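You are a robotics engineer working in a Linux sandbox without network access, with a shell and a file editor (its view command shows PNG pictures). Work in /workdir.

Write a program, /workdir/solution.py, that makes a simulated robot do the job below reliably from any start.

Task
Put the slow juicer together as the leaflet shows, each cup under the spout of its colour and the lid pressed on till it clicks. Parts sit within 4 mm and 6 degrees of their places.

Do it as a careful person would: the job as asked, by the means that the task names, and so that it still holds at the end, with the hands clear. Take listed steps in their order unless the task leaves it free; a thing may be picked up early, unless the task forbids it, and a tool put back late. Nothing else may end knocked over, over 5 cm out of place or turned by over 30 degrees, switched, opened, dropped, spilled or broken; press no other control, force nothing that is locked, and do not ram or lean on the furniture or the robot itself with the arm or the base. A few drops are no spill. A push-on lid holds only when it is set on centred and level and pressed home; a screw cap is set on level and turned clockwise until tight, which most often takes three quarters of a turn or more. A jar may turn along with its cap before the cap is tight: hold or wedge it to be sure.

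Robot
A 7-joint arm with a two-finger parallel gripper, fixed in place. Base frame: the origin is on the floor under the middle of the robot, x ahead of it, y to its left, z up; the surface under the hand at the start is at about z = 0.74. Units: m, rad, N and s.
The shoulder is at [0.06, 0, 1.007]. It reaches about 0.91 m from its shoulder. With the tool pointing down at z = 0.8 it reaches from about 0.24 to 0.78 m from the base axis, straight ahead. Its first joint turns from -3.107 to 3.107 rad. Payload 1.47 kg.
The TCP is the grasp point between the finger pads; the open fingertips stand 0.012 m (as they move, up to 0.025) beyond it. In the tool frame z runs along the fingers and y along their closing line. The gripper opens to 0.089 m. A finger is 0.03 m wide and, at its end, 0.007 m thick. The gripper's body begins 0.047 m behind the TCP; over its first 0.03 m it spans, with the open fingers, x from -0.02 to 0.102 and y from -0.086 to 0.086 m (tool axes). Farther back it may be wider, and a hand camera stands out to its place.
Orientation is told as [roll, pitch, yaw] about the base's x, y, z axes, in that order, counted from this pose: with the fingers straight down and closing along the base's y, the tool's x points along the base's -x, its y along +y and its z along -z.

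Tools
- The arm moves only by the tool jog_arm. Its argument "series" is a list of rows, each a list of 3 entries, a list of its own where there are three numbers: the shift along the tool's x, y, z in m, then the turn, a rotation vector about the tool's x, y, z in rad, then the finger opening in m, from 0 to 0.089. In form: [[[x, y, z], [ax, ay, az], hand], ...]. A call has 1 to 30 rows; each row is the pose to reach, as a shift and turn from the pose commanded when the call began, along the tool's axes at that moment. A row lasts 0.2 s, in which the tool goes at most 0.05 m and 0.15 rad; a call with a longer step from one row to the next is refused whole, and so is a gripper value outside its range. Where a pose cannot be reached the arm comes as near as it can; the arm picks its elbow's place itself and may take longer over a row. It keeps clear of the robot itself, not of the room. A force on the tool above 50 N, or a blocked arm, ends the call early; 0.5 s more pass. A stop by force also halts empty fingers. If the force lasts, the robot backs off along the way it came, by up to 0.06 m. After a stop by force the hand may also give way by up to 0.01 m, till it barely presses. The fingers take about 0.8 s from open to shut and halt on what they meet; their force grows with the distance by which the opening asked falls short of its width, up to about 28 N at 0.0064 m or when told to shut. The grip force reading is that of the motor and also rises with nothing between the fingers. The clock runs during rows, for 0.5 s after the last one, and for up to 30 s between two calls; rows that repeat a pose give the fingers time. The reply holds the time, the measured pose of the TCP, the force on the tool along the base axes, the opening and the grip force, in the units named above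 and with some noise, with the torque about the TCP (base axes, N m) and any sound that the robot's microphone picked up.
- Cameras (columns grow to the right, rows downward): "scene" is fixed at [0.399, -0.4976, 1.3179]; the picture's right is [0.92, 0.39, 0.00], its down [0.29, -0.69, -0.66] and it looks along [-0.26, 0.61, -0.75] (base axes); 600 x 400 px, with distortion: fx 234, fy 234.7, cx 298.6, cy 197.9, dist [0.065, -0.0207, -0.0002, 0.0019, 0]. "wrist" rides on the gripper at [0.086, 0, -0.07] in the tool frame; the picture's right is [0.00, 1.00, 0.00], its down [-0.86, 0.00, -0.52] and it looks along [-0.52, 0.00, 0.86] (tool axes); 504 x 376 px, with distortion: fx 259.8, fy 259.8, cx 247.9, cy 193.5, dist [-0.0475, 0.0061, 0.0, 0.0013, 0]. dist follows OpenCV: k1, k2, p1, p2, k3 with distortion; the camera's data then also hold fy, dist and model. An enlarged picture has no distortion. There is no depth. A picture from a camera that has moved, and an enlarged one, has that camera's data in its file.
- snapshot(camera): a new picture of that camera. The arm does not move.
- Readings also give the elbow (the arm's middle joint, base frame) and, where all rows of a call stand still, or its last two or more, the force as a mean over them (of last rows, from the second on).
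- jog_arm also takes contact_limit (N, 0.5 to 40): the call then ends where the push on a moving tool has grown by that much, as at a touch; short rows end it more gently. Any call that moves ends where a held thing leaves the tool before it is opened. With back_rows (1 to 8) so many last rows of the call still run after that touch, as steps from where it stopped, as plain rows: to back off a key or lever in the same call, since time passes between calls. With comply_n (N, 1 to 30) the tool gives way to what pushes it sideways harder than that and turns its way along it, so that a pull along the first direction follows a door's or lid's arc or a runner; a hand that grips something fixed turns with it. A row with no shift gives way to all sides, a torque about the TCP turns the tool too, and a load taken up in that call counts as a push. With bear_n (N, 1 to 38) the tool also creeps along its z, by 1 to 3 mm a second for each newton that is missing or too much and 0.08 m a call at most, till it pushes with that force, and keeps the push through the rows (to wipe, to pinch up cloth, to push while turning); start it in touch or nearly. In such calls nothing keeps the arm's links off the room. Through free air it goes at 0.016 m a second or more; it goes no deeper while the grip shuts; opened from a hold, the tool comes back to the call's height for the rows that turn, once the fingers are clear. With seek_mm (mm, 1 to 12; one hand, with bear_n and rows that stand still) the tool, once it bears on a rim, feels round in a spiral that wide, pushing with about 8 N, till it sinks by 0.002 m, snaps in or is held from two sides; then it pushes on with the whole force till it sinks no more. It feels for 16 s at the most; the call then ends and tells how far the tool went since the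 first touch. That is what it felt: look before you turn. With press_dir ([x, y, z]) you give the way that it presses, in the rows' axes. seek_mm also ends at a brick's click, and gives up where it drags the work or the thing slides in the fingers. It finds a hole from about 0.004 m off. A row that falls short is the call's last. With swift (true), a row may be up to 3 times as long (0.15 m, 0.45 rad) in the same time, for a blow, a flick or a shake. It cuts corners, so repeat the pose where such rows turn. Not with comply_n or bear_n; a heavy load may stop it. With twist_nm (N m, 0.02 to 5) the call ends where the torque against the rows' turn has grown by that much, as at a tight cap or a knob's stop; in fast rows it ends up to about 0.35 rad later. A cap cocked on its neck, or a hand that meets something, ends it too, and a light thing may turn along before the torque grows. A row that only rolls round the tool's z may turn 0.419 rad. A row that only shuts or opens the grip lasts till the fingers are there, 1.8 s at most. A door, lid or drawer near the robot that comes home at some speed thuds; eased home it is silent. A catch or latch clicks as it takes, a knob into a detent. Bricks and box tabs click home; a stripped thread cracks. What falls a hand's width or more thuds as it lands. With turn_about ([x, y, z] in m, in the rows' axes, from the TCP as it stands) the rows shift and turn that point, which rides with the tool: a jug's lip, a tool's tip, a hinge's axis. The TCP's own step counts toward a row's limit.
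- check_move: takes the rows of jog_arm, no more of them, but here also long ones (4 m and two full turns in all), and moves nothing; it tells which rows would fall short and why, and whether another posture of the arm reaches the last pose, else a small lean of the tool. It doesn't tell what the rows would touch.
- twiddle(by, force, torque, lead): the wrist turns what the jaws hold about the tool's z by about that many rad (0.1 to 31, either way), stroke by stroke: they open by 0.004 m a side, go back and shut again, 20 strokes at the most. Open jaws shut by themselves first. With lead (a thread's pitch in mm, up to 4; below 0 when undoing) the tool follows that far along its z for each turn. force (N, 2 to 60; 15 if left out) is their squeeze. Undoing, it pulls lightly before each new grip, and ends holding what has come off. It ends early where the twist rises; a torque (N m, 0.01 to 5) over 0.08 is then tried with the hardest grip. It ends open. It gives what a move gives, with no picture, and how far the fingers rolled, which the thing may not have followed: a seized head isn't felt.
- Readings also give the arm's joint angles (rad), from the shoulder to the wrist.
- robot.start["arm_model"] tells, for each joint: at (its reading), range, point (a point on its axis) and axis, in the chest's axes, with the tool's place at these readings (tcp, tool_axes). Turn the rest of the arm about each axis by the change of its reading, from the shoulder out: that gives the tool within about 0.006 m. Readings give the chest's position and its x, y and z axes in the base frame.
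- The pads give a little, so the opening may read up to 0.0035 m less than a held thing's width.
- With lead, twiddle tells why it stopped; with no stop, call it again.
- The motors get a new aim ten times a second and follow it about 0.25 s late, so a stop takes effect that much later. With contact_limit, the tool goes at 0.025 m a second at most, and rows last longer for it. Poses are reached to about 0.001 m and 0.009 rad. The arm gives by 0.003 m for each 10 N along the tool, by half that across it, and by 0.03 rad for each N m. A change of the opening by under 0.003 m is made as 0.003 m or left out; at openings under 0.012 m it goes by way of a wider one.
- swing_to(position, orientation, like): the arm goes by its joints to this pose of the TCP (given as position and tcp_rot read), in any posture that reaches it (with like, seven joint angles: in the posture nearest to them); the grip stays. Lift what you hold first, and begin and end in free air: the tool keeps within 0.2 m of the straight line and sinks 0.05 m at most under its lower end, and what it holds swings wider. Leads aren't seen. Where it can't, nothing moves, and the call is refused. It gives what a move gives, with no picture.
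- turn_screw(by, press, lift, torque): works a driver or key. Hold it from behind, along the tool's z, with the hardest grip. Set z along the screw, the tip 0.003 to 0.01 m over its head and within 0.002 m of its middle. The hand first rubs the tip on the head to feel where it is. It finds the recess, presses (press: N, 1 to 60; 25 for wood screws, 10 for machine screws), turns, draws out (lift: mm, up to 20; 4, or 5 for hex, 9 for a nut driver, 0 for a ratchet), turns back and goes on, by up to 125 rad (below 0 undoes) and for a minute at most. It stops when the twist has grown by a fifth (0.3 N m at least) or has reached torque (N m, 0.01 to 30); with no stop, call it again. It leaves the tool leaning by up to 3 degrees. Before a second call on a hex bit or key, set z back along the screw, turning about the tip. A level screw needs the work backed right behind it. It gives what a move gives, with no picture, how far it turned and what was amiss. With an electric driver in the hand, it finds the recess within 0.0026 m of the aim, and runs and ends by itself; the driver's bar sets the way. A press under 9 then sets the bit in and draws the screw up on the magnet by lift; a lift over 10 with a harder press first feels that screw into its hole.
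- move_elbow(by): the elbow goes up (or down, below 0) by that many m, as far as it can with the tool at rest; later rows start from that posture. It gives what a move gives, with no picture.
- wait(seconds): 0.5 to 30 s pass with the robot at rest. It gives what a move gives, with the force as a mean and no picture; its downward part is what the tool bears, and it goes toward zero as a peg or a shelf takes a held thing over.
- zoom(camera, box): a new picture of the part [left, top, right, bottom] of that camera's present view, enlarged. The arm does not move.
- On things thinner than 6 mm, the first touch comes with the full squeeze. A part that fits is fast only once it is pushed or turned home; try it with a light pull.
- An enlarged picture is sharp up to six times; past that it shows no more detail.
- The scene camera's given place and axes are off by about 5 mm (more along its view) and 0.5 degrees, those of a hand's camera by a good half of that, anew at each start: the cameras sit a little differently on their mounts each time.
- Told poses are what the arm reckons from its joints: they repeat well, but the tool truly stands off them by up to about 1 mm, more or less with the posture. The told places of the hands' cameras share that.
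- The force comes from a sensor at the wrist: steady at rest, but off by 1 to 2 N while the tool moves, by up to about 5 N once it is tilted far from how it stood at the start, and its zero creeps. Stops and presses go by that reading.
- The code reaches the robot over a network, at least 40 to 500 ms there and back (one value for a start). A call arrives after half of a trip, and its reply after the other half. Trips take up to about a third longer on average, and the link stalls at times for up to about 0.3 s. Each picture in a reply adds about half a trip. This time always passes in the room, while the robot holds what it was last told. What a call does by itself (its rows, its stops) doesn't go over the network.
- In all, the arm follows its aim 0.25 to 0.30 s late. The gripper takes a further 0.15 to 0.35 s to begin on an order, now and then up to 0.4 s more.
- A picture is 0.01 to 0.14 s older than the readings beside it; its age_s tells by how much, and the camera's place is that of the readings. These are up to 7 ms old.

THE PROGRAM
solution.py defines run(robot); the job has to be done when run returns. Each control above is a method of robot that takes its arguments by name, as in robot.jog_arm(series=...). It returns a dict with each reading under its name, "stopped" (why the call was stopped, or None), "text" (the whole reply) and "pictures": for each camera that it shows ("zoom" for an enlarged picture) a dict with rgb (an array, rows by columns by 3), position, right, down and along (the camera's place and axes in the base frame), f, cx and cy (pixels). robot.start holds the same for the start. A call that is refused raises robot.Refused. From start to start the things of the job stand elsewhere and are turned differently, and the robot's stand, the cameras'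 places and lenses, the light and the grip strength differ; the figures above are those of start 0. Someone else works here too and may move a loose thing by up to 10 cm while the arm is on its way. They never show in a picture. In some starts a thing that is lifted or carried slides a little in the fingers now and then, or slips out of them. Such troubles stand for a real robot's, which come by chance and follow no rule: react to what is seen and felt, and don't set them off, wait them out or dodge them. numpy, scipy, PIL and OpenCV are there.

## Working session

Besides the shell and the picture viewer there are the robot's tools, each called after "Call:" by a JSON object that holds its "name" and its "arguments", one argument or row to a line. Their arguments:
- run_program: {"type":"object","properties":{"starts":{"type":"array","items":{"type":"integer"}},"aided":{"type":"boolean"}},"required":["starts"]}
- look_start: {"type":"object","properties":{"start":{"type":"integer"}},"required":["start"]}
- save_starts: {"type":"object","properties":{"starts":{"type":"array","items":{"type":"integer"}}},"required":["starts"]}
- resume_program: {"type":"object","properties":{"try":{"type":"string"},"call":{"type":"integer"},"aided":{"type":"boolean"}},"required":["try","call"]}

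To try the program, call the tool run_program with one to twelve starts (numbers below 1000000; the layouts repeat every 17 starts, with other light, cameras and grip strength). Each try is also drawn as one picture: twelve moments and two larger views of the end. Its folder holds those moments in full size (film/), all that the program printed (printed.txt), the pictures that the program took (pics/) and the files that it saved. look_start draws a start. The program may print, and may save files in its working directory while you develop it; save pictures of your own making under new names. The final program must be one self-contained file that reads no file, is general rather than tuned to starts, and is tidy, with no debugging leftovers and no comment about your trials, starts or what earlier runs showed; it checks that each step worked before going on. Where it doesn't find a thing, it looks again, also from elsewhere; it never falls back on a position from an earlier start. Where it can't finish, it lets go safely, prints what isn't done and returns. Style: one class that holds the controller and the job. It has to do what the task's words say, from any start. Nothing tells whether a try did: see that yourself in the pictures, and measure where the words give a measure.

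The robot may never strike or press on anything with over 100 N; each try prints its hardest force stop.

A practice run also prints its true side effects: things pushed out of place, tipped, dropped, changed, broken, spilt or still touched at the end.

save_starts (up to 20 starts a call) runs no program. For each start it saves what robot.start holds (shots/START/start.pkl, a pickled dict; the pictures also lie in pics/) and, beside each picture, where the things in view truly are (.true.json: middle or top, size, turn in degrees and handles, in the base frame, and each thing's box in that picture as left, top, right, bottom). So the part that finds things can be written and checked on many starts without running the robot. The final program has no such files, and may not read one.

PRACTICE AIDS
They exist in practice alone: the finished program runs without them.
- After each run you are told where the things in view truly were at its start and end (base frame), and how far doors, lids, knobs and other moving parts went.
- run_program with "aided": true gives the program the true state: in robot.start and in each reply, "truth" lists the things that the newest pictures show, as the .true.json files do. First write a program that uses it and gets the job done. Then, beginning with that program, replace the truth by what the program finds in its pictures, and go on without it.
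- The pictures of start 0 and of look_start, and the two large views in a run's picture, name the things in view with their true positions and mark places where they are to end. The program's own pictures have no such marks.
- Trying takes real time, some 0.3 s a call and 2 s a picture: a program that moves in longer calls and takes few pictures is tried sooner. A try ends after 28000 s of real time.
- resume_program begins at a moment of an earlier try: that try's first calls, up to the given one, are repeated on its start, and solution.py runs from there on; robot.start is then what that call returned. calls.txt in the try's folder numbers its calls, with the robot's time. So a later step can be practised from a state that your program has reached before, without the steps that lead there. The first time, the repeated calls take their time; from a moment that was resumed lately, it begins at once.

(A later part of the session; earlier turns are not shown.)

```bash
cd /workdir && grep -v "^  #\|^END" runs/017_start67/log.txt | cut -c1-170; grep CPU runs/017_start35/log.txt
```

```text
search base #12 q 1.00 d [0. 0. 0.] [-0.  0. -0.] at [0.7017 0.1013 0.8188] err [ 3.7 -1.7 -4.2] ttilt 0 tyaw -172.0 yaw -172.2
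calibrate base #24 q 1.20 d [-3.6  1.1  3.8] [0. 0. 0.] at [0.6983 0.1027 0.8227] err [ 0.3 -0.3 -0.3] ttilt 0 tyaw -172.0 yaw -172.2
search juice cup #24 q 0.95 d [0. 0. 0.] [ 0.  0. -0.] at [ 0.6222 -0.0645  0.789 ] err [ 1.2 -0.5 -3. ] ttilt 0 tyaw -55.0 yaw 0.1
search cage #24 q 1.00 d [0. 0. 0.] [0. 0. 0.] at [0.6262 0.516  0.775 ] err [ 1.2  1.  -4. ] ttilt 0 tyaw -90.0 yaw 29.8
search strainer #24 q 1.07 d [0. 0. 0.] [-0.  0.  0.] at [ 0.7251 -0.0866  0.7842] err [ 1.1 -0.6 -1.8] ttilt 0 tyaw -93.0 yaw 0.0
search lid #24 q 1.13 d [0. 0. 0.] [-0. -0. -0.] at [ 0.7042 -0.2462  0.8058] err [ 1.2 -0.2 -1.2] ttilt 0 tyaw -93.0 yaw -0.0
search bowl #24 q 1.23 d [0. 0. 0.] [ 0. -0.  0.] at [0.7181 0.3897 0.7716] err [ 1.1  0.7 -2.4] ttilt 0 tyaw -90.0 yaw -91.0
search auger #24 q 1.03 d [0. 0. 0.] [-0.  0.  0.] at [ 0.607  -0.155   0.7878] err [ 1.  -0.  -2.2] ttilt 0 tyaw -93.0 yaw -0.0
search pusher #24 q 1.10 d [0. 0. 0.] [-0.  0.  0.] at [ 0.5856 -0.2557  0.7869] err [ 0.6 -0.7 -2.1] ttilt 0 tyaw -93.0 yaw 0.0
search pulp cup #24 q 0.94 d [0. 0. 0.] [-0. -0. -0.] at [0.5556 0.2501 0.7848] err [ 0.6  1.1 -2.2] ttilt 0 tyaw 29.0 yaw 0.0
plan juice cup 0 30.0 3.1 0.0
still_there juice cup #27 q 1.36 d [-0.3 -0.2  2.9] [-0. -0. -0.] at [ 0.6218 -0.0646  0.7919] err [ 0.8 -0.6 -0.1] ttilt 0 tyaw -55.0 yaw 0.1
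still_there juice cup #30 q 1.28 d [-0.8 -0.  -0.2] [0.1 0.3 0. ] at [ 0.6212 -0.0648  0.7917] err [ 0.2 -0.8 -0.3] ttilt 0 tyaw -55.0 yaw 0.1
check_grip juice cup #33 q 1.11 d [ 0.4 -0.6 -0.5] [-0.  -0.1 -0. ] at [ 0.6216 -0.0649  0.9374] err [ 0.6 -0.9 -0.6] ttilt 0 tyaw -55.0 yaw 0.0
check_grip juice cup #37 q 1.01 d [0.7 0.  0.8] [-0.2 -0.3 -0. ] at [0.5971 0.0882 0.9735] err [ 1.1 -0.8 -0.5] ttilt 0 tyaw -18.0 yaw 37.5
check_grip juice cup #40 q 1.10 d [1.2 0.1 0.6] [-0.5 -0.8 -0. ] at [0.5979 0.0896 0.8209] err [ 1.9 -0.4 -0.1] ttilt 0 tyaw -18.0 yaw 37.7
check_grip juice cup #44 q 1.07 d [3.  0.5 0.4] [-0.8 -1.4  0. ] at [0.5999 0.0886 0.8004] err [ 2.9 -0.4  0.4] ttilt 1 tyaw -18.0 yaw 37.7
left juice cup 1.0
is_seated juice cup #48 q 1.29 d [-0.8  0.  -0.2] [0.  0.1 0. ] at [0.5966 0.0889 0.7989] err [ 0.6 -0.1 -0.1] ttilt 0 tyaw -17.0 yaw 37.8
plan pulp cup 0 10.0 59.1 0.0
still_there pulp cup #52 q 1.25 d [ 0.2 -1.6  1.7] [-0.1 -0.  -0. ] at [0.5558 0.2485 0.7865] err [ 0.8 -0.5 -0.5] ttilt 0 tyaw 29.0 yaw 0.0
still_there pulp cup #55 q 1.20 d [ 0.2 -0.2  0.2] [-0.1 -0.1  0. ] at [0.5559 0.2485 0.7867] err [ 0.9 -0.5 -0.3] ttilt 0 tyaw 29.0 yaw 0.0
check_grip pulp cup #58 q 1.22 d [ 0.8 -0.5  0.3] [ 0.2 -0.5 -0. ] at [0.5563 0.2469 0.938 ] err [ 0.3 -1.1 -1. ] ttilt 1 tyaw 26.0 yaw -0.0
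check_grip pulp cup #62 q 1.17 d [-0.5 -0.  -1.2] [-0.1  0.  -0. ] at [0.8045 0.1182 0.9736] err [ 0.5 -0.8 -0.4] ttilt 8 tyaw -7.0 yaw -32.5
check_grip pulp cup #65 q 1.19 d [0.5 0.3 0.8] [ 0.1 -0.1  0. ] at [0.7994 0.1165 0.8228] err [ 0.4 -0.5 -0.2] ttilt 0 tyaw -7.0 yaw -32.2
check_grip pulp cup #68 q 1.20 d [-0.  -0.2  0. ] [-0.1  0.1 -0. ] at [0.7995 0.1166 0.7998] err [ 0.5 -1.4 -1.2] ttilt 0 tyaw -7.0 yaw -32.1
left pulp cup 0.7
is_seated pulp cup #72 q 1.47 d [-0.5 -0.1 -0.1] [ 0.1 -0.1  0. ] at [0.7988 0.1165 0.799 ] err [ 0.8 -0.5  0. ] ttilt 0 tyaw -7.0 yaw -32.2
plan bowl -0.0562 10.0 0.4 0.0
still_there bowl #76 q 1.51 d [-1.  -0.7  0.9] [0.  0.3 1.1] at [0.717  0.3889 0.7724] err [ 0.  -0.1 -1.6] ttilt 0 tyaw -90.0 yaw -89.9
still_there bowl #79 q 1.44 d [ 0.7 -0.4  1. ] [ 0.2 -0.2 -0.3] at [0.7176 0.3887 0.7735] err [ 0.6 -0.3 -0.5] ttilt 0 tyaw -90.0 yaw -90.2
check_grip bowl #82 q 1.11 d [-1.5  0.1  0.3] [-0.2 -0.4  0.2] at [0.7157 0.3885 0.9193] err [ 0.7 -0.5 -0.7] ttilt 0 tyaw -90.0 yaw -90.1
check_grip bowl #86 q 1.07 d [ 4.7 -0.5 -2.5] [ 0.4  5.8 -1.4] at [0.6991 0.1026 0.9525] err [ 0.1 -0.4 -0.5] ttilt 7 tyaw -173.0 yaw -173.8
check_grip bowl #89 q 0.82 d [ 0.5  1.3 -0.6] [-0.6  0.7 -0.1] at [0.6982 0.1034 0.9042] err [ 0.2  0.4 -0.8] ttilt 1 tyaw -172.0 yaw -172.5
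left bowl 1.0
is_seated bowl #93 q 1.02 d [0.6 0.4 0.6] [-0.2  0.4  0.4] at [0.6988 0.103  0.9043] err [0.8 0.  0.3] ttilt 0 tyaw -172.0 yaw -171.8
plan cage -0.0513 10.0 0.5 0.0
still_there cage #97 q 1.17 d [-0.7 -1.   3.1] [-0.  -0.2  0.4] at [0.6254 0.515  0.7781] err [ 0.4  0.  -0.9] ttilt 0 tyaw -90.0 yaw 30.2
still_there cage #100 q 1.17 d [-0.2 -0.3  0.5] [0.1 0.1 0.5] at [0.6252 0.5147 0.7786] err [ 0.2 -0.3 -0.4] ttilt 0 tyaw -90.0 yaw 30.7
check_grip cage #103 q 1.19 d [-2.1 -0.2  0.1] [-0.1 -0.3 -0.4] at [0.6239 0.5149 0.9253] err [-0.1 -0.1 -0.7] ttilt 2 tyaw -90.0 yaw 30.1
check_grip cage #107 q 1.16 d [ 0.5 -0.6  0.8] [ 0.  -0.2  0.1] at [0.6986 0.1027 0.9878] err [ 0.6 -0.3 -0.2] ttilt 1 tyaw -173.0 yaw -52.0
check_grip cage #112 q 1.12 d [-0.1 -0.2 -0.5] [-0.1  0.  -0.5] at [0.6977 0.1017 0.9251] err [ 0.7 -0.3 -0.9] ttilt 0 tyaw -173.0 yaw -52.4
left cage 0.1
is_seated cage #116 q 1.07 d [ 1.3  0.3 -0.6] [ 0.  -0.   1.2] at [0.6996 0.1031 0.9121] err [ 0.6 -0.9 -0.9] ttilt 0 tyaw -171.0 yaw -51.0
plan strainer -0.0447 0.0 0.0 0.0
still_there strainer #120 q 1.35 d [-0.8 -0.6  1.5] [ 0.1 -0.1 -0. ] at [ 0.7243 -0.0872  0.7856] err [ 0.3 -1.2 -0.4] ttilt 0 tyaw -93.0 yaw 0.0
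still_there strainer #123 q 1.11 d [ 0.3  0.1 -0.3] [-0.  -0.1 -0. ] at [ 0.7245 -0.0871  0.7853] err [ 0.5 -1.1 -0.7] ttilt 0 tyaw -93.0 yaw 0.0
check_grip strainer #126 q 1.06 d [-0.3  0.9  0.2] [ 0.1 -0.  -0.2] at [ 0.7239 -0.0871  0.9309] err [-0.1 -1.1 -0.1] ttilt 1 tyaw -93.0 yaw -0.2
check_grip strainer #130 q 1.12 d [-0.  -0.1 -0.4] [0.  0.1 0.1] at [0.6981 0.1021 1.0073] err [ 1.1 -0.9 -0.7] ttilt 0 tyaw -45.0 yaw 47.8
check_grip strainer #134 q 0.90 d [0.2 0.8 0.8] [ 0.1 -0.3  0.1] at [0.6982 0.103  0.9267] err [ 0.2 -0.  -0.3] ttilt 0 tyaw -45.0 yaw 47.9
left strainer 0.1
is_seated strainer #138 q 1.24 d [ 0.6 -0.1 -0.1] [ 0.1 -0.1  0. ] at [0.6989 0.1026 0.9195] err [ 0.9 -0.4 -0.5] ttilt 0 tyaw -45.0 yaw 47.8
plan auger 0 5.0 0.2 0.0
still_there auger #142 q 1.52 d [-1.1 -1.1  1. ] [-0.1 -0.  -0. ] at [ 0.6059 -0.156   0.7888] err [-0.1 -1.  -1.2] ttilt 0 tyaw -93.0 yaw -0.0
still_there auger #145 q 0.13 d [-1.6 -2.2  0.9] [ 0.1  0.  -0. ] at [ 0.6043 -0.1583  0.7897] err [-57.7 -60.3  -0.3] ttilt 0 tyaw -95.0 yaw -0.0
search auger #150 q 1.13 d [0. 0. 0.] [-0.  0. -0.] at [ 0.6632 -0.0982  0.7895] err [ 1.2 -0.2 -0.5] ttilt 0 tyaw -95.0 yaw -0.0
plan auger 0 5.0 0.2 0.0
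still_there auger #153 q 1.51 d [-0.9 -1.1 -0.2] [-0.1 -0.1  0. ] at [ 0.6622 -0.0992  0.7893] err [ 0.2 -1.2 -0.7] ttilt 0 tyaw -95.0 yaw -0.0
still_there auger #156 q 1.24 d [ 0.5 -0.1  0.3] [ 0.  -0.3  0. ] at [ 0.6625 -0.0993  0.7896] err [ 0.5 -1.3 -0.4] ttilt 0 tyaw -95.0 yaw -0.0
check_grip auger #159 q 1.22 d [ 0.6  0.2 -0.7] [-0.1 -0.4  0. ] at [ 0.6618 -0.0987  0.9349] err [-0.2 -0.7 -1.1] ttilt 0 tyaw -95.0 yaw -0.0
check_grip auger #163 q 1.08 d [ 0.1 -0.1  0.4] [-0.  -0.2 -0. ] at [0.6985 0.1021 1.0266] err [ 0.5 -0.9 -1.4] ttilt 1 tyaw -77.0 yaw 17.7
check_grip auger #167 q 1.06 d [0.1 0.5 0.3] [0.1 0.  0. ] at [0.6995 0.1023 0.944 ] err [ 0.5 -0.7 -1. ] ttilt 1 tyaw -77.0 yaw 17.7
left auger 15.9
is_seated auger #176 q 1.38 d [ 0.1 -0.5  0.1] [ 0.2 -0.2 -0. ] at [0.6984 0.1021 0.9282] err [ 0.4 -0.9  0.2] ttilt 0 tyaw -50.0 yaw 42.8
plan lid 0 5.0 0.1 0.0
still_there lid #180 q 1.35 d [ 0.1 -0.4  1.2] [-0.2 -0.4  0. ] at [ 0.7038 -0.2464  0.807 ] err [ 0.8 -0.4 -0. ] ttilt 0 tyaw -93.0 yaw 0.0
still_there lid #183 q 1.22 d [-0.2 -0.1 -0.1] [0. 0. 0.] at [ 0.7036 -0.2466  0.8068] err [ 0.6 -0.6 -0.2] ttilt 0 tyaw -93.0 yaw 0.0
search lid #192 q 1.46 d [0. 0. 0.] [ 0.  0. -0.] at [ 0.7033 -0.2459  0.8065] err [ 0.3  0.1 -0.5] ttilt 0 tyaw -94.0 yaw -0.0
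plan lid 0 5.0 0.1 0.0
still_there lid #195 q 1.35 d [-0.1 -0.3  0. ] [ 0.  -0.2  0. ] at [ 0.7029 -0.2462  0.8065] err [-0.1 -0.2 -0.5] ttilt 0 tyaw -94.0 yaw -0.0
still_there lid #198 q 1.22 d [ 0.1 -0.2  0.2] [0.1 0.1 0. ] at [ 0.7031 -0.2465  0.8068] err [ 0.1 -0.5 -0.2] ttilt 0 tyaw -94.0 yaw 0.0
check_grip lid #201 q 1.16 d [ 0.  -0.  -0.1] [-0.1 -0.  -0. ] at [ 0.7028 -0.2477  0.952 ] err [-0.2 -0.7 -1. ] ttilt 0 tyaw -97.0 yaw 0.0
check_grip lid #205 q 0.86 d [ 0.5 -0.6  0.6] [-0.1 -0.2 -0. ] at [0.6981 0.1023 1.0559] err [ 0.1 -0.7 -1.1] ttilt 0 tyaw -69.0 yaw 27.8
check_grip lid #207 q 0.97 d [-0.1  0.4 -0.8] [0.1 0.1 0. ] at [0.6989 0.1033 1.0133] err [ 0.9 -0.7 -0.7] ttilt 0 tyaw -69.0 yaw 27.8
check_grip lid #212 q 1.04 d [-0.4 -0.2  0.3] [-0.  0. -0.] at [0.6984 0.1022 0.9872] err [ 0.4 -0.8 -0.8] ttilt 0 tyaw -69.0 yaw 27.8
left lid 0.5
is_seated lid #216 q 1.10 d [-0.2 -0.3 -1.3] [ 0.1 -0.   0. ] at [0.6981 0.1024 0.9853] err [ 0.1 -0.6 -1.7] ttilt 0 tyaw -70.0 yaw 27.8
press [-1.  -0.5 26.5] snap
sunk 1.3
plan pusher 0 15.0 0.8 0.0
still_there pusher #239 q 1.47 d [-0.7 -0.3  1.2] [-0.1 -0.  -0. ] at [ 0.5849 -0.2559  0.7881] err [-0.1 -0.9 -0.9] ttilt 0 tyaw -93.0 yaw 0.0
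still_there pusher #242 q 1.11 d [0.1 0.  0.2] [ 0.1 -0.   0. ] at [ 0.585  -0.256   0.7882] err [-0.  -1.  -0.8] ttilt 0 tyaw -93.0 yaw 0.0
check_grip pusher #245 q 1.12 d [0.2 0.1 0.4] [-0.  -0.1  0. ] at [ 0.5849 -0.2567  0.9339] err [-0.1 -0.7 -0.1] ttilt 0 tyaw -93.0 yaw 0.0
check_grip pusher #249 q 1.15 d [ 0.1  0.  -0.4] [-0.  -0.1 -0. ] at [0.6976 0.1024 1.1117] err [ 0.6 -0.6 -0.3] ttilt 0 tyaw -55.0 yaw 37.7
check_grip pusher #254 q 0.96 d [-0.5  0.   0. ] [ 0.1  0.1 -0. ] at [0.6975 0.1026 1.0271] err [ 0.5 -0.4 -0.9] ttilt 1 tyaw -55.0 yaw 38.2
left pusher -0.6
is_seated pusher #258 q 1.11 d [-0.8 -0.5  0.2] [ 0.1 -0.   0. ] at [0.6976 0.1022 1.0253] err [ 0.6 -0.8 -0.7] ttilt 0 tyaw -55.0 yaw 37.8
CPU 32.787731283999996 DONE ['juice cup', 'pulp cup', 'bowl', 'cage', 'strainer', 'auger', 'lid', 'pusher']
CPU 30.136832788000003 DONE ['juice cup', 'pulp cup', 'bowl', 'cage', 'strainer', 'auger', 'lid', 'pusher']
```

```bash
cd /workdir && cat dev/main1.py
```

```text
"""Put the slow juicer together, guided by the wrist camera and the force sensor.

Poses are 4 x 4 matrices in the robot's base frame. A part's frame lies in the middle of its foot, with z up its
axis and x toward the orange side. A grip is the tool's pose in the frame of the part that it holds.
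"""
from collections import namedtuple

import cv2
import numpy as np
from scipy.spatial.transform import Rotation

X, Y, Z = np.eye(3)
TABLE = .74
inverse = np.linalg.inv


# Geometry

def frame(shift=(0, 0, 0), turn=(0, 0, 0)):
    shift, turn = np.broadcast_arrays(np.asarray(shift, float), np.asarray(turn, float))
    pose = np.zeros(shift.shape[:-1] + (4, 4))
    pose[..., :3, :3] = Rotation.from_rotvec(turn.reshape(-1, 3).copy()).as_matrix().reshape(*shift.shape, 3)
    pose[..., :3, 3] = shift
    pose[..., 3, 3] = 1
    return pose


def turned(axis, angle):
    return frame(turn=np.multiply.outer(angle, axis))


def raised(pose, by):
    return frame(np.multiply.outer(by, Z)) @ pose


def turn_of(pose):
    return Rotation.from_matrix(pose[..., :3, :3]).as_rotvec()


def moved(pose, points):
    return points @ np.swapaxes(pose[..., :3, :3], -1, -2) + pose[..., None, :3, 3]


def apart(pose, other):
    """The distance between two poses, seen from above."""
    return np.linalg.norm((pose - other)[..., :2, 3], axis=-1)


def wrap(angle):
    return (angle + np.pi) % (2 * np.pi) - np.pi


def hoop(radius, height, x=0, count=12):
    angle = np.arange(count) * 2 * np.pi / count
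    return np.c_[x + radius * np.cos(angle), radius * np.sin(angle), np.full(count, height)]


# The hand

DOWN = turned(Y, np.pi)
CAMERA = np.array([[0, -.8555, -.5177, .086], [1, 0, 0, 0], [0, -.5177, .8555, -.07], [0, 0, 0, 1]])
BODY_BALLS = np.array([(x, y, z, .015) for y in (-.035, 0, .035) for x, z in (
    (-.008, -.062), (.015, -.062), (.04, -.062), (.065, -.062), (.087, -.062), (.087, -.09),
    (-.022, -.078), (-.045, -.089), (-.045, -.11))] + [(0, 0, z, .05) for z in (-.13, -.17, -.21, -.25)])


def fingertip(gap):
    """How far the fingertips stand beyond the grasp point."""
    return np.sqrt(.055 ** 2 - (gap / 2 - .009) ** 2) - .030


def finger_balls(gap):
    """Balls (x, y, z, radius) that cover the fingers and their links."""
    tip, balls = fingertip(gap), []
    for side in (-1, 1):
        balls += [(x, side * (gap / 2 + .0045 + .07 * back), tip - back, .0055 + .07 * back)
                  for x in (-.011, 0, .011) for back in (.005, .012, .02, .028, .036)]
        pivot = side * (gap / 2 + .013), tip - .045
        for root in ((side * (.05 + .25 * gap), tip - .072), (side * .015, -.065)):
            balls += [(x, y, z, .012) for x in (-.005, .005) for y, z in np.linspace(pivot, root, 5)]
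    return np.array(balls)


# The parts

Shape = namedtuple('Shape', 'edges wall solid colour marks usual')
Part = namedtuple('Part', 'height solids seat entry floor wall width depth folds')


def rims(profile, x=0, clear=False):
    """Edge samples (point, direction, the two faces that meet there) of a turned profile of (radius, height)."""
    out = hoop(1, 0, count=48)
    faces = [dr * Z - dz * out for dr, dz in np.diff([profile[-1], *profile, profile[0]], axis=0)]
    return np.vstack([np.stack([x * X + r * out + z * Z, np.cross(Z, out), *((out, -out) if clear else faces[k:k + 2])], 1)
                      for k, (r, z) in enumerate(profile)])


def bar(start, end, *faces):
    span = np.subtract(end, start)
    length = np.linalg.norm(span)
    return np.array([[start + share * span, span / length, *faces] for share in np.linspace(.12, .88, int(length / 3) + 1)])


def spout(near, far, half, bottom, top):
    levels = (bottom, -Z), (top, Z)
    return np.vstack([bar((near, y, z), (far, y, z), y * Y, face) for y in (-half, half) for z, face in levels]
                     + [bar((far, -half, z), (far, half, z), far * X, face) for z, face in levels])


def shape(edges, wall, colour, marks, usual, solid=True):
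    """How a part looks, from mm: its sharp edges, its round wall, points of a known colour and its usual match."""
    edges = np.vstack(edges)
    edges[:, 0] /= 1000
    slices = [(r / 1000, z / 1000, (b[0] - a[0]) / (b[1] - a[1])) for a, b in zip(wall, wall[1:]) if a[1] != b[1]
              for r, z in np.linspace(a, b, int(abs(b[1] - a[1]) / 5) + 4)[1:-1]]
    return Shape(edges, np.array(slices), solid, np.array(colour), marks / 1000, usual)


# Least and most of log red/green, log green/blue and brightness.
ORANGE = (.28, .45, 0), (1, 3, 2)
GREEN = (-1, .3, 0), (-.2, 2, 2)
BROWN = (.06, .03, 0), (.4, .2, 1.36)
GREY = (-.16, -.12, 0), (.14, .11, 1.47)
BLACK = (-.16, -.12, 1.1), (.12, .1, 1.36)

AXIS = np.linspace((0, 0, 10), (0, 0, 85), 12)
CUP = [(26, 95), (28.8, 95), (26.9, 2)]
RING = [(27.8, 16), (32.1, 17.5)]
POSTS = [bar(foot, foot + 40 * Z, Z, -Z) for side in (-.1, .1) for foot in moved(turned(Z, side), hoop(51, 10, count=6))]
SHAPES = {
    'base': shape([rims([(58.9, 140.5), (62.7, 142)], clear=True), rims(RING, 102, True), rims(RING, -102, True)],
                  [(62.7, 142), (62, 12)], ORANGE, hoop(30, 16, 102), .45),
    'juice cup': shape([rims(CUP)], CUP, ORANGE, AXIS, .42),
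    'cage': shape([rims([(49.5, 68.2), (52.7, 68.1), (52.7, 52), (48.9, 52.3)]),
                   rims([(48.9, 8), (52.9, 8), (52.9, 0), (48.9, 0)]), *POSTS],
                  [(52.7, 68), (52.7, 52)], GREEN, hoop(51.4, 66), .35, solid=False),
    'strainer': shape([rims([(42.5, 82), (46.7, 82), (46.7, 64), (30, 1)])],
                      [(46.7, 82), (46.7, 64), (44, 64), (30, 1)], BLACK, hoop(44.8, 80), .4),
    'lid': shape([rims([(21.4, 123.4), (25.4, 125), (25.4, 56.4), (55.8, 55.5), (56.9, 14.4), (62.5, 15.6), (62.2, 5)],
                       clear=True)], [(25.4, 124), (25.4, 56)], GREY, hoop(60, 12), .28, solid=False),
    'bowl': shape([rims([(54.6, 58), (57.8, 57.5), (57.5, 1), (54.4, 4.1), (7.3, 2.6)], clear=True),
                   spout(60, 95.3, 7.3, 14.3, 26.3), spout(-60, -95.5, 12.5, 12.3, 28)],
                  [(57.8, 57), (57.8, 1)], ORANGE, hoop(4, 22, 80), .28, solid=False),
    'auger': shape([rims([(9, 91.4), (11, 89.2), (11, 70.4), (28, 56.4)])],
                   [(11, 89), (11, 70), (28, 56), (30.5, 50), (27, 20), (22, 0)], BROWN, hoop(19, 55), .33),
    'pusher': shape([rims([(22, 88.2), (25.9, 84), (25.9, 66), (20, 66), (20.1, 3)])],
                    [(25.9, 84), (25.9, 66), (20, 66), (20, 3)], BLACK, AXIS, .36),
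    'pulp cup': shape([rims(CUP)], CUP, GREY, AXIS, .42),
}

# solids: the cylinders (x, radius, bottom, top) that hold the part; seat: its place (x, z) on the base;
# entry: the height at which it meets the others; floor: the height that the fingers must stay above;
# wall: the radius at which it is pinched, 0 to take it round; width, depth: of the grip; folds: its symmetry.
PARTS = {
    'base': Part(.166, [(0, .063, 0, .143), (.03, .04, 0, .16), (-.03, .04, 0, .16), (.09, .06, 0, .016),
                        (-.09, .06, 0, .016)], (0, 0), 0, 0, 0, 0, 0, 1),
    'juice cup': Part(.095, [(0, .029, 0, .095)], (.102, .012), .016, 0, 0, .057, .024, 36),
    'pulp cup': Part(.095, [(0, .029, 0, .095)], (-.102, .012), .016, 0, 0, .057, .024, 36),
    'bowl': Part(.058, [(0, .058, 0, .058), (.08, .018, 0, .025), (-.08, .02, 0, .03)],
                 (0, .135), .166, .160, .0562, .005, .028, 1),
    'cage': Part(.068, [(0, .053, 0, .068)], (0, .139), .193, .193, .0513, .006, .020, 6),
    'strainer': Part(.082, [(0, .047, 0, .082)], (0, .139), .207, .207, .0447, .007, .018, 36),
    'auger': Part(.091, [(0, .031, 0, .065), (0, .011, 0, .091)], (0, .143), .221, 0, 0, .022, .019, 36),
    'lid': Part(.125, [(0, .063, 0, .057), (0, .026, 0, .125)], (0, .1845), .193, 0, 0, .051, .040, 36),
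    'pusher': Part(.088, [(0, .026, 0, .088)], (0, .2415), .308, .308, 0, .052, .019, 36),
}
STEPS = list(PARTS)[1:]

# How far a pose may be off, as shifts and turns.
STANDING = [.005, .005, .003, .01, .01, .1]
HELD = [.0015, .0015, .005, .01, .02, .03]
SEATED = [.0015, .0015, .004, .01, .01, .03]
MOUNT = [.002, .002, .002, .005, .005, .005]


# Matching shapes with pictures

View = namedtuple('View', 'camera focal centre edges colours')


def project(view, points):
    return points[..., :2] / np.maximum(points[..., 2:], .005) * view.focal + view.centre


def sample(image, pixels):
    places = pixels.reshape(len(pixels), -1, 2).astype(np.float32)
    return cv2.remap(image, places, None, cv2.INTER_LINEAR).reshape(*pixels.shape[:-1], -1)


def digest(picture, gap):
    """Reduce a picture to thin edges and colours, each with a last layer that is 0 on the fingers."""
    camera = frame(picture['position'])
    camera[:3, :3] = np.transpose([picture[axis] for axis in ('right', 'down', 'along')])
    view = View(camera, picture['f'], np.array([picture['cx'], picture['cy']]), None, None)
    rgb = picture['rgb'].astype(np.float32)
    tone = cv2.GaussianBlur(np.log(rgb + 80), (0, 0), 1)
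    slope = ((cv2.Sobel(tone, -1, 1, 0) + 1j * cv2.Sobel(tone, -1, 0, 1)) ** 2).mean(2)
    size, angle = abs(slope), np.angle(slope)
    pixels, across = np.dstack(np.indices(size.shape)[::-1]), np.dstack([np.cos(angle / 2), np.sin(angle / 2)])
    ridge = size >= np.maximum(sample(size, pixels + across), sample(size, pixels - across))[..., 0]
    strength = 1.5 * ridge * size / (size + 16 * np.percentile(size, 30) + 1e-6)
    edges = cv2.GaussianBlur(np.dstack([strength, strength * np.cos(angle), strength * np.sin(angle)]), (0, 0), .6)
    colours = cv2.GaussianBlur(np.log(rgb + 10), (0, 0), 1.5) @ [[1, 0, .1], [-1, 1, .1], [0, -1, .1]]
    free, balls = np.ones(size.shape, np.uint8), finger_balls(gap)
    places = moved(inverse(CAMERA), balls[:, :3])
    for pixel, radius in zip(project(view, places), view.focal * balls[:, 3] / places[:, 2]):
        cv2.circle(free, pixel.astype(int).tolist(), int(radius) + 2, 0, -1)
    return view._replace(edges=np.float32(np.dstack([edges, free])), colours=np.float32(np.dstack([colours, free])))


def outline(name, eyes, stride):
    """Points and directions of a part's edges and contours, and whether they show from these eyes."""
    model, eyes = SHAPES[name], eyes[:, None]
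    points, along, *faces = model.edges[::stride].swapaxes(0, 1)
    seen = np.any([((eyes - points) * face).sum(-1) > 0 for face in faces], axis=0)
    radius, height, slope = np.tile(model.wall[::stride], (2, 1)).T
    graze = (radius + slope * (eyes[..., 2] - height)) / np.hypot(eyes[..., 0], eyes[..., 1])
    angle = np.arctan2(eyes[..., 1], eyes[..., 0]) + np.repeat([1, -1], len(radius) // 2) * np.arccos(graze.clip(-1, 1))
    out = np.dstack([np.cos(angle), np.sin(angle), 0 * angle])
    points = np.hstack([np.tile(points, (len(eyes), 1, 1)), out * radius[:, None] + np.outer(height, Z)])
    along = np.hstack([np.tile(along, (len(eyes), 1, 1)), out * slope[:, None] + Z])
    seen = np.hstack([seen, abs(graze) < .9])
    ray = eyes - points
    flat, drift = points[..., 0] + 1j * points[..., 1], (ray[..., 0] + 1j * ray[..., 1]) / ray[..., 2]
    for radius, height, _ in model.wall if model.solid else ():
        rise = height - points[..., 2]
        seen &= (rise * ray[..., 2] <= 0) | (abs(flat + rise * drift) > radius - .0005)
    return points, along, seen


def trace(name, view, placings, reach, stride=1):
    """For a part at these poses in the camera's frame, find the edges within reach (pixels) of its outline."""
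    points, along, seen = outline(name, inverse(placings)[:, :3, 3], stride)
    pixels = project(view, moved(placings, points))
    way = project(view, moved(placings, points + .001 * along)) - pixels
    angle = np.arctan2(way[..., :1], -way[..., 1:]).astype(np.float32)
    normals = np.dstack([np.cos(angle), np.sin(angle)])
    offsets = np.arange(-int(2.2 * reach), int(2.2 * reach) + 1, dtype=np.float32)
    across = np.float32(pixels)[:, :, None] + offsets[:, None] * normals[:, :, None]
    strength, cos, sin, free = np.moveaxis(sample(view.edges, across), -1, 0)
    agree = (cos * np.cos(2 * angle) + sin * np.sin(2 * angle)) / (strength + 1e-6)
    support = strength * np.maximum(agree, 0) ** 8 * np.exp(-.5 * (offsets / reach) ** 2)
    shift = (support ** 2 * offsets).sum(-1) / ((support ** 2).sum(-1) + 1e-6)
    seen &= free.min(-1) > .5
    return points, normals, np.minimum(support.max(-1), 1) * seen, shift, seen


def edge_match(name, views, poses, mount, reach=1.2, stride=1):
    """How well the outline is borne out at each pose; about 1 where the part really is."""
    matches = []
    for some in np.array_split(poses, len(poses) // 500 + 1):
        traces = [trace(name, view, inverse(view.camera @ mount) @ some, reach, stride)[2::2] for view in views]
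        found, shown = np.sum(traces, axis=(0, 3))
        matches.append(found / (shown + 30 / stride) / SHAPES[name].usual)
    return np.concatenate(matches)


def colour_match(name, views, poses, mount):
    model, hits, shown = SHAPES[name], .5, 1
    for view in views:
        found = sample(view.colours, project(view, moved(inverse(view.camera @ mount) @ poses, model.marks)))
        excess = np.maximum(model.colour[0] - found[..., :3], found[..., :3] - model.colour[1]).max(-1)
        hits, shown = hits + ((1 - excess / .06).clip(0, 1) * found[..., 3]).sum(1), shown + found[..., 3].sum(1)
    return .4 + .6 * hits / shown


def varied(poses, mount, changes, pivot):
    """Apply changes: six numbers for the part, about the pivot, and perhaps six more for the camera's mount."""
    if changes.shape[-1] > 6:
        mount = mount @ frame(changes[..., 6:9], changes[..., 9:])
    return poses @ pivot @ frame(changes[..., :3], changes[..., 3:6]) @ inverse(pivot), mount


def fit(name, views, poses, mount, spread, steps, pivot=np.eye(4), widest=4):
    """Pull outlines onto the pictures' edges. Steps are departures from the poses, in units of the spread."""
    count = len(spread)
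    for reach in np.geomspace(widest, 1.1, 3 * widest):
        parts, mounts = varied(poses, mount, (steps + .01 * np.eye(count + 1, count, -1)[:, None]) * spread, pivot)
        stiffness, pull = np.eye(count), -steps
        for view in views:
            placings = inverse(view.camera @ mounts) @ parts
            points, normals, support, shift, _ = trace(name, view, placings[0], reach)
            pixels = project(view, moved(placings, points))
            slopes = ((pixels[1:] - pixels[0]) * normals).sum(-1).swapaxes(0, 1) / .01
            weighted = .3 * support[:, None] * slopes
            stiffness, pull = stiffness + weighted @ slopes.swapaxes(1, 2), pull + (weighted * shift[:, None]).sum(-1)
        steps = steps + np.linalg.solve(stiffness, pull[..., None])[..., 0]
    return (*varied(poses, mount, steps * spread, pivot), steps)


def best(options, merits, count):
    return options[np.argsort(-merits)[:count]]


class Juicer:
    """The controller and the job. Steps that cannot be done raise RuntimeError."""
< truncated lines 298-460 >
...        places = camera[:3, 3] + rays * (TABLE + .7 * part.height - camera[2, 3]) / rays[:, 2:]
            poses = frame(places * [1, 1, 0] + (TABLE + .003) * Z)
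            for other, pose in self.poses.items():
                poses = poses[apart(poses, pose) > PARTS[other].solids[0][1] + part.solids[0][1] - .02]
            found.append(best(poses, edge_match(name, [view], poses, self.mount, 2.5, 4), 30 + 7 * part.folds))
        poses = (np.vstack(found)[:, None] @ turned(Z, np.radians(range(0, 360 // part.folds, 10)))).reshape(-1, 4, 4)
        rough = edge_match(name, views, poses, self.mount, 2.5, 4) * colour_match(name, views, poses, self.mount)
        poses = fit(name, views, best(poses, rough, 30), self.mount, STANDING, np.zeros((30, 6)), widest=3)[0]
        matches = edge_match(name, views, poses, self.mount) * colour_match(name, views, poses, self.mount)
        self.note('search', name, matches.max(), poses[matches.argmax()], poses[matches.argmax()])
        if matches.max() > .6:
            self.poses[name] = poses[matches.argmax()]
        return name in self.poses

    def find(self, name):
        """Look for a part round where it was last seen, then all over the table."""
        last = self.poses.pop(name, self.tool)
        azimuth, radius, _ = self.polar(last)
        stands = [(azimuth, radius - .06), (azimuth - .25, radius - .12), (azimuth + .25, radius)]
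        stands += [(azimuth, radius) for radius in (.4, .55) for azimuth in np.radians(range(-60, 121, 30))]
        for azimuth, radius in stands:
            if self.search(name, [self.overview(azimuth + self.random.uniform(-.05, .05), np.clip(radius, .3, .55))]):
                return
        raise RuntimeError(f'the {name} was not found')

    def calibrate(self):
        """Measure the base from four sides, and with it how the camera sits on the hand."""
        views = []
        top = self.poses['base'][:3, 3] + .14 * Z
        for roll, tilt in ((-2.2, 0), (-.7, .4), (.8, -.1), (2.3, .25)):
            self.travel(self.stance(top, roll, tilt) @ frame([.01, 0, -.16]))
            views.append(self.look_at('base', self.poses['base']))
        level = frame(self.poses['base'][:3, 3], turn_of(self.poses['base']) * Z)
        poses, mounts, _ = fit('base', views, level @ turned(Z, [0, np.pi]), self.mount,
                               [.005, .005, .003, 0, 0, .05] + MOUNT, np.zeros((2, 12)), widest=7)
        k = np.argmax(colour_match('base', views, poses, mounts))
        self.poses['base'], self.mount = poses[k], mounts[k]
        match = edge_match('base', views, poses[k:k + 1], self.mount)[0]
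        self.note('calibrate', 'base', match, level, poses[k])
        return match > .8

    def survey(self):
        views = [self.overview(azimuth) for azimuth in np.radians([-25, 10, 45, 80])]
        if not (self.search('base', views) and self.calibrate()):
            self.find('base')
            if not self.calibrate():
                raise RuntimeError('the base could not be measured')
        for name in [name for name in list(SHAPES)[1:] if not self.search(name, views)]:
            self.find(name)

    # Planning grips

    def seat(self, name):
        x, z = PARTS[name].seat
        return self.poses['base'] @ frame([x, 0, z])

    def turns(self, name):
        return turned(Z, np.arange(PARTS[name].folds) * 2 * np.pi / PARTS[name].folds)

    def release_gap(self, name):
        return PARTS[name].width + .022

    def clearance(self, name, pose, points, radii):
        x, y, z = np.moveaxis(moved(inverse(pose), points), -1, 0)
        return np.min([np.maximum(np.hypot(x - middle, y) - radius, np.maximum(z - top, bottom - z)) - radii
                       for middle, radius, bottom, top in PARTS[name].solids], axis=(0, 2))

    def strain(self, name, tools, poses, rise):
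        """A cost for each tool pose at a part: for little room, a wound-up wrist or a stretched arm."""
        joints, reached, pivots = self.solve(tools)
        high_joints, high_reached, _ = self.solve(raised(tools, rise))
        fingers = finger_balls(self.release_gap(name))
        forearm = np.linspace(pivots[:, 3], pivots[:, 5], 6, axis=1)
        body = np.hstack([moved(tools, BODY_BALLS[:, :3]), forearm]), np.r_[BODY_BALLS[:, 3], [.055] * 6]
        hand = np.hstack([moved(tools, fingers[:, :3]), body[0]]), np.r_[fingers[:, 3], body[1]]
        room = np.min([self.clearance(other, pose, *(body if other == name else hand)) for other, pose in poses.items()]
                      + [(hand[0][..., 2] - hand[1]).min(1) - TABLE], axis=0)
        wound = abs(joints[:, 6]) + (.6 if name == 'auger' else 0)
        stretched = np.maximum(.95 - np.minimum(joints[:, 3], high_joints[:, 3]), 0)
        return (6 * np.maximum(1 - room / .015, 0) ** 2 + 50 * (room < .002) + (wound / 2.2) ** 6
                + (stretched / .3) ** 2 + 1000 * ~(reached & high_reached))

    def place_strain(self, name, grips):
        seat = self.seat(name)
        poses = {other: pose for other, pose in self.poses.items() if other != name and apart(pose, seat) > .02}
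        return self.strain(name, seat @ grips, poses, PARTS[name].entry + .025 - PARTS[name].seat[1])

    def plan_grip(self, name):
        """The grip that suits both the part's present place and its seat best."""
        part = PARTS[name]
        side, ease, tilt, yaw = (axis.ravel() for axis in np.meshgrid(
            np.unique([-part.wall, part.wall]), [0, .007], np.radians([-20, -10, 0, 5, 10, 15, 20, 30, 45]),
            np.radians(range(0, 360, 10)), indexing='ij'))
        inset = min(part.depth / 2, .015)
        grips = (turned(Z, yaw) @ frame(np.outer(side, Y) + np.outer(part.height - part.depth + inset + ease, Z))
                 @ DOWN @ turned(Y, tilt) @ frame((inset - fingertip(part.width)) * Z))
        place = self.place_strain(name, grips).reshape(-1, part.folds, 36 // part.folds)
        cost = np.broadcast_to(place.min(1, keepdims=True), place.shape).ravel() + (tilt / .3) ** 2 + 3 * (ease > 0)
        cost = cost + self.strain(name, self.poses[name] @ grips, self.poses, .07)
        k = cost.argmin(); self.note('plan', name, side[k], np.degrees(tilt[k]).round(), cost[k].round(1), ease[k])
        if cost.min() > 1000:
            raise RuntimeError(f'the {name} is out of reach')
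        return grips[cost.argmin()]

    # Handling parts

    def still_there(self, name, leeway):
        """Measure a loose part anew; if it is gone, clear the hand and find it."""
        known = self.poses[name]
        pose = self.measure(name, known, STANDING)
        if pose is None:
            self.rise(.07)
            self.find(name)
            return False
        self.poses[name] = pose
        return apart(pose, known) < leeway

    def holding(self, name):
        return abs(self.gap - PARTS[name].width) < .0035

    def pick(self, name):
        grip = self.plan_grip(name)
        self.opening = self.release_gap(name)
        goal = self.poses[name] @ grip
        self.travel(raised(goal, self.poses[name][2, 3] + .175 - goal[2, 3]))
        if not self.still_there(name, .015):
            return False
        goal = self.poses[name] @ grip
        free = (self.line(raised(goal, PARTS[name].depth + .015), .01, contact_limit=8)
                and self.line(goal, .003, contact_limit=5))
        if not (self.still_there(name, .004) and free):
            return False
        self.set_opening(0)
        if not self.holding(name):
            self.let_go(name)
            return False
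        self.grip = inverse(self.poses[name]) @ self.tool
        return True

    def check_grip(self, name):
        """Measure how the part sits in the fingers now. False if it is lost or cannot be made out."""
        pivot = frame(self.grip[:3, 3]) @ turned(Z, np.arctan2(-self.grip[0, 1], self.grip[1, 1]))
        self.poses[name] = self.tool @ inverse(self.grip)
        for doubt in (1, 3):
            pose = self.measure(name, self.poses[name], doubt * np.array(HELD), pivot) if self.holding(name) else None
            if pose is not None:
                self.poses[name], self.grip = pose, inverse(pose) @ self.tool
                return True
        return False

    def carry(self, name, place):
        """Lift the held part over everything and bring it above a place."""
        self.rise(max(TABLE + .15 - self.poses[name][2, 3], .02), .015)
        if not self.check_grip(name):
            return False
        hover = raised(place, self.skyline(name) + .02 - place[2, 3]) @ self.grip
        high = raised(self.tool, hover[2, 3] + .015 - self.tool[2, 3])
        for goal in (high, raised(hover, .015)):
            if not self.sweep(self.within_reach(goal)):
                return False
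        self.line(self.within_reach(hover), .015)
        return self.check_grip(name)

    def lower(self, name, pose, step, force):
        """Bring the held part to a pose, or as far as it goes freely, and measure it there."""
        goal, fingers = pose @ self.grip, finger_balls(PARTS[name].width)
        lowest = (moved(goal, fingers[:, :3])[:, 2] - fingers[:, 3]).min()
        goal = raised(goal, max(self.poses['base'][2, 3] + PARTS[name].floor + .002 - lowest, 0))
        self.line(goal, step, contact_limit=force)
        left = self.tool[2, 3] - goal[2, 3]
        return left

    def insert(self, name, seat):
        """Lower the held part into its seat, trying a little to each side where it catches."""
        part = PARTS[name]
        entry = raised(seat, part.entry + .006 - part.seat[1])
        if self.poses[name][2, 3] > entry[2, 3] + .025:
            self.lower(name, raised(entry, .012), .005, 5)
            if not self.check_grip(name):
                return False
        for nudge in frame(np.vstack([0 * Z, hoop(.0012, 0, count=4), hoop(.0025, 0, count=6)])):
            for _ in range(3):
                self.line(nudge @ entry @ self.grip, .005)
                if apart(self.tool @ inverse(self.grip), nudge @ entry) < .0005:
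                    break
            left = self.lower(name, nudge @ seat, .002, 4)
            before = self.grip
            if not self.check_grip(name):
                return False
            left -= (self.grip - before)[2, 3]
            self.note('left', name, round(left * 1e3, 1))
            if self.mesh_auger(seat) if name == 'auger' else left < .009:
                return True
        return False

    def mesh_auger(self, seat):
        """Turn the auger till it drops onto the hex shaft, then set it in the middle of its play."""
        way = 1 if self.reply['joint angles'][6] > 0 else -1
        home = (seat @ self.grip)[2, 3]

        def spun(angles):
            return seat @ turned(Z, way * angles) @ inverse(seat) @ self.tool
        for _ in range(8):
            if self.tool[2, 3] < home + .005:
                self.line(raised(self.tool, home + .002 - self.tool[2, 3]), .002, contact_limit=4)
                self.follow(spun(.015 * np.arange(1, 29)), twist_nm=.05)
                self.follow(spun(-.02 * np.arange(1, 10)))
                return True
            self.follow(spun(.03 * np.arange(1, 8)), bear_n=4, twist_nm=.1, press_dir=(-self.tool[2, :3]).tolist())
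        return False

    def let_go(self, name):
        self.grip = None
        self.set_opening(self.release_gap(name))
        self.rise(PARTS[name].depth + .012, .01)
        self.rise(max(.04, TABLE + .21 - self.tool[2, 3]))

    def put_back(self, name, spot):
        """Stand the held part on a free spot, unless it has left the fingers."""
        if self.holding(name):
            self.poses[name] = self.tool @ inverse(self.grip)
            self.rise(max(self.skyline(name) + .03 - self.poses[name][2, 3], 0), .015)
            self.sweep(self.within_reach(raised(spot, self.skyline(name) + .03 - spot[2, 3]) @ self.grip))
            self.line(raised(spot, -.005) @ self.grip, .005, contact_limit=4)
        self.poses[name] = self.tool @ inverse(self.grip)
        self.let_go(name)

    def is_seated(self, name, seat):
        pose = self.measure(name, seat, SEATED)
        if pose is None:
            return False
        self.poses[name] = pose
        off = inverse(seat) @ pose
        return apart(pose, seat) < .003 and abs(off[2, 3]) < .004 and np.linalg.norm(turn_of(off)) < .07

    def install(self, name):
        for _ in range(8):
            if not self.pick(name):
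                continue
            spot = self.poses[name]
            seat = self.seat(name) @ self.turns(name)[np.argmin(self.place_strain(name, self.turns(name) @ self.grip))]
            if self.carry(name, seat) and self.insert(name, seat):
                seat = seat @ turned(Z, turn_of(inverse(seat) @ self.tool @ inverse(self.grip))[2] * (name == 'auger'))
                self.let_go(name)
                if self.is_seated(name, seat):
                    return
            else:
                self.put_back(name, spot)
                self.find(name)
        raise RuntimeError(f'the {name} would not go into its place')

    def touch(self, pose):
        """The tool's height when it bears lightly on what is at this pose."""
        self.line(raised(pose, .005), .005)
        self.line(raised(pose, -.006), .0006, contact_limit=3)
        self.follow([raised(self.tool, -.002)] * 3)
        return self.tool[2, 3]

    def press_lid(self):
        """Press on the chute's rim with shut fingers till the lid clicks and stays lower than it lay."""
        top = raised(self.seat('lid'), PARTS['lid'].height)
        rim = top[:3, 3] - .0235 * turned(Z, self.polar(top)[0])[:3, 0]
        goal = self.within_reach(raised(self.stance(rim), .06))
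        goal[:3, 3] = rim - fingertip(0) * goal[:3, 2]
        self.opening = 0
        self.sweep(raised(goal, .025))
        resting = self.touch(goal)
        for _ in range(3):
            for _ in range(20):
                force = np.array(self.reply['wrist_force'])
                if force[2] > 42 or self.reply.get('heard'):
                    break
                self.follow([frame([*(force[:2] * .0002), -.002]) @ self.tool] * 3)
            self.note('press', force, self.reply.get('heard'))
            sunk = resting - self.touch(goal)
            self.note('sunk', round(sunk * 1e3, 1))
            if sunk > .0005:
                self.rise(.05, .01)
                return
        raise RuntimeError('the lid did not click')

    def work(self):
        try:
            self.survey()
            for name in STEPS:
                self.install(name)
                if name == 'lid':
                    self.press_lid()
                self.done.append(name)
        except (RuntimeError, self.robot.Refused) as trouble:
            print(f'Stopped: {trouble}. Not done:', ', '.join(name for name in STEPS if name not in self.done))
        self.travel(self.stance(self.shoulder + [.35, 0, 1.2]))

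    def note(self, *a):
        pass


def run(robot):
    Juicer(robot).work()
```

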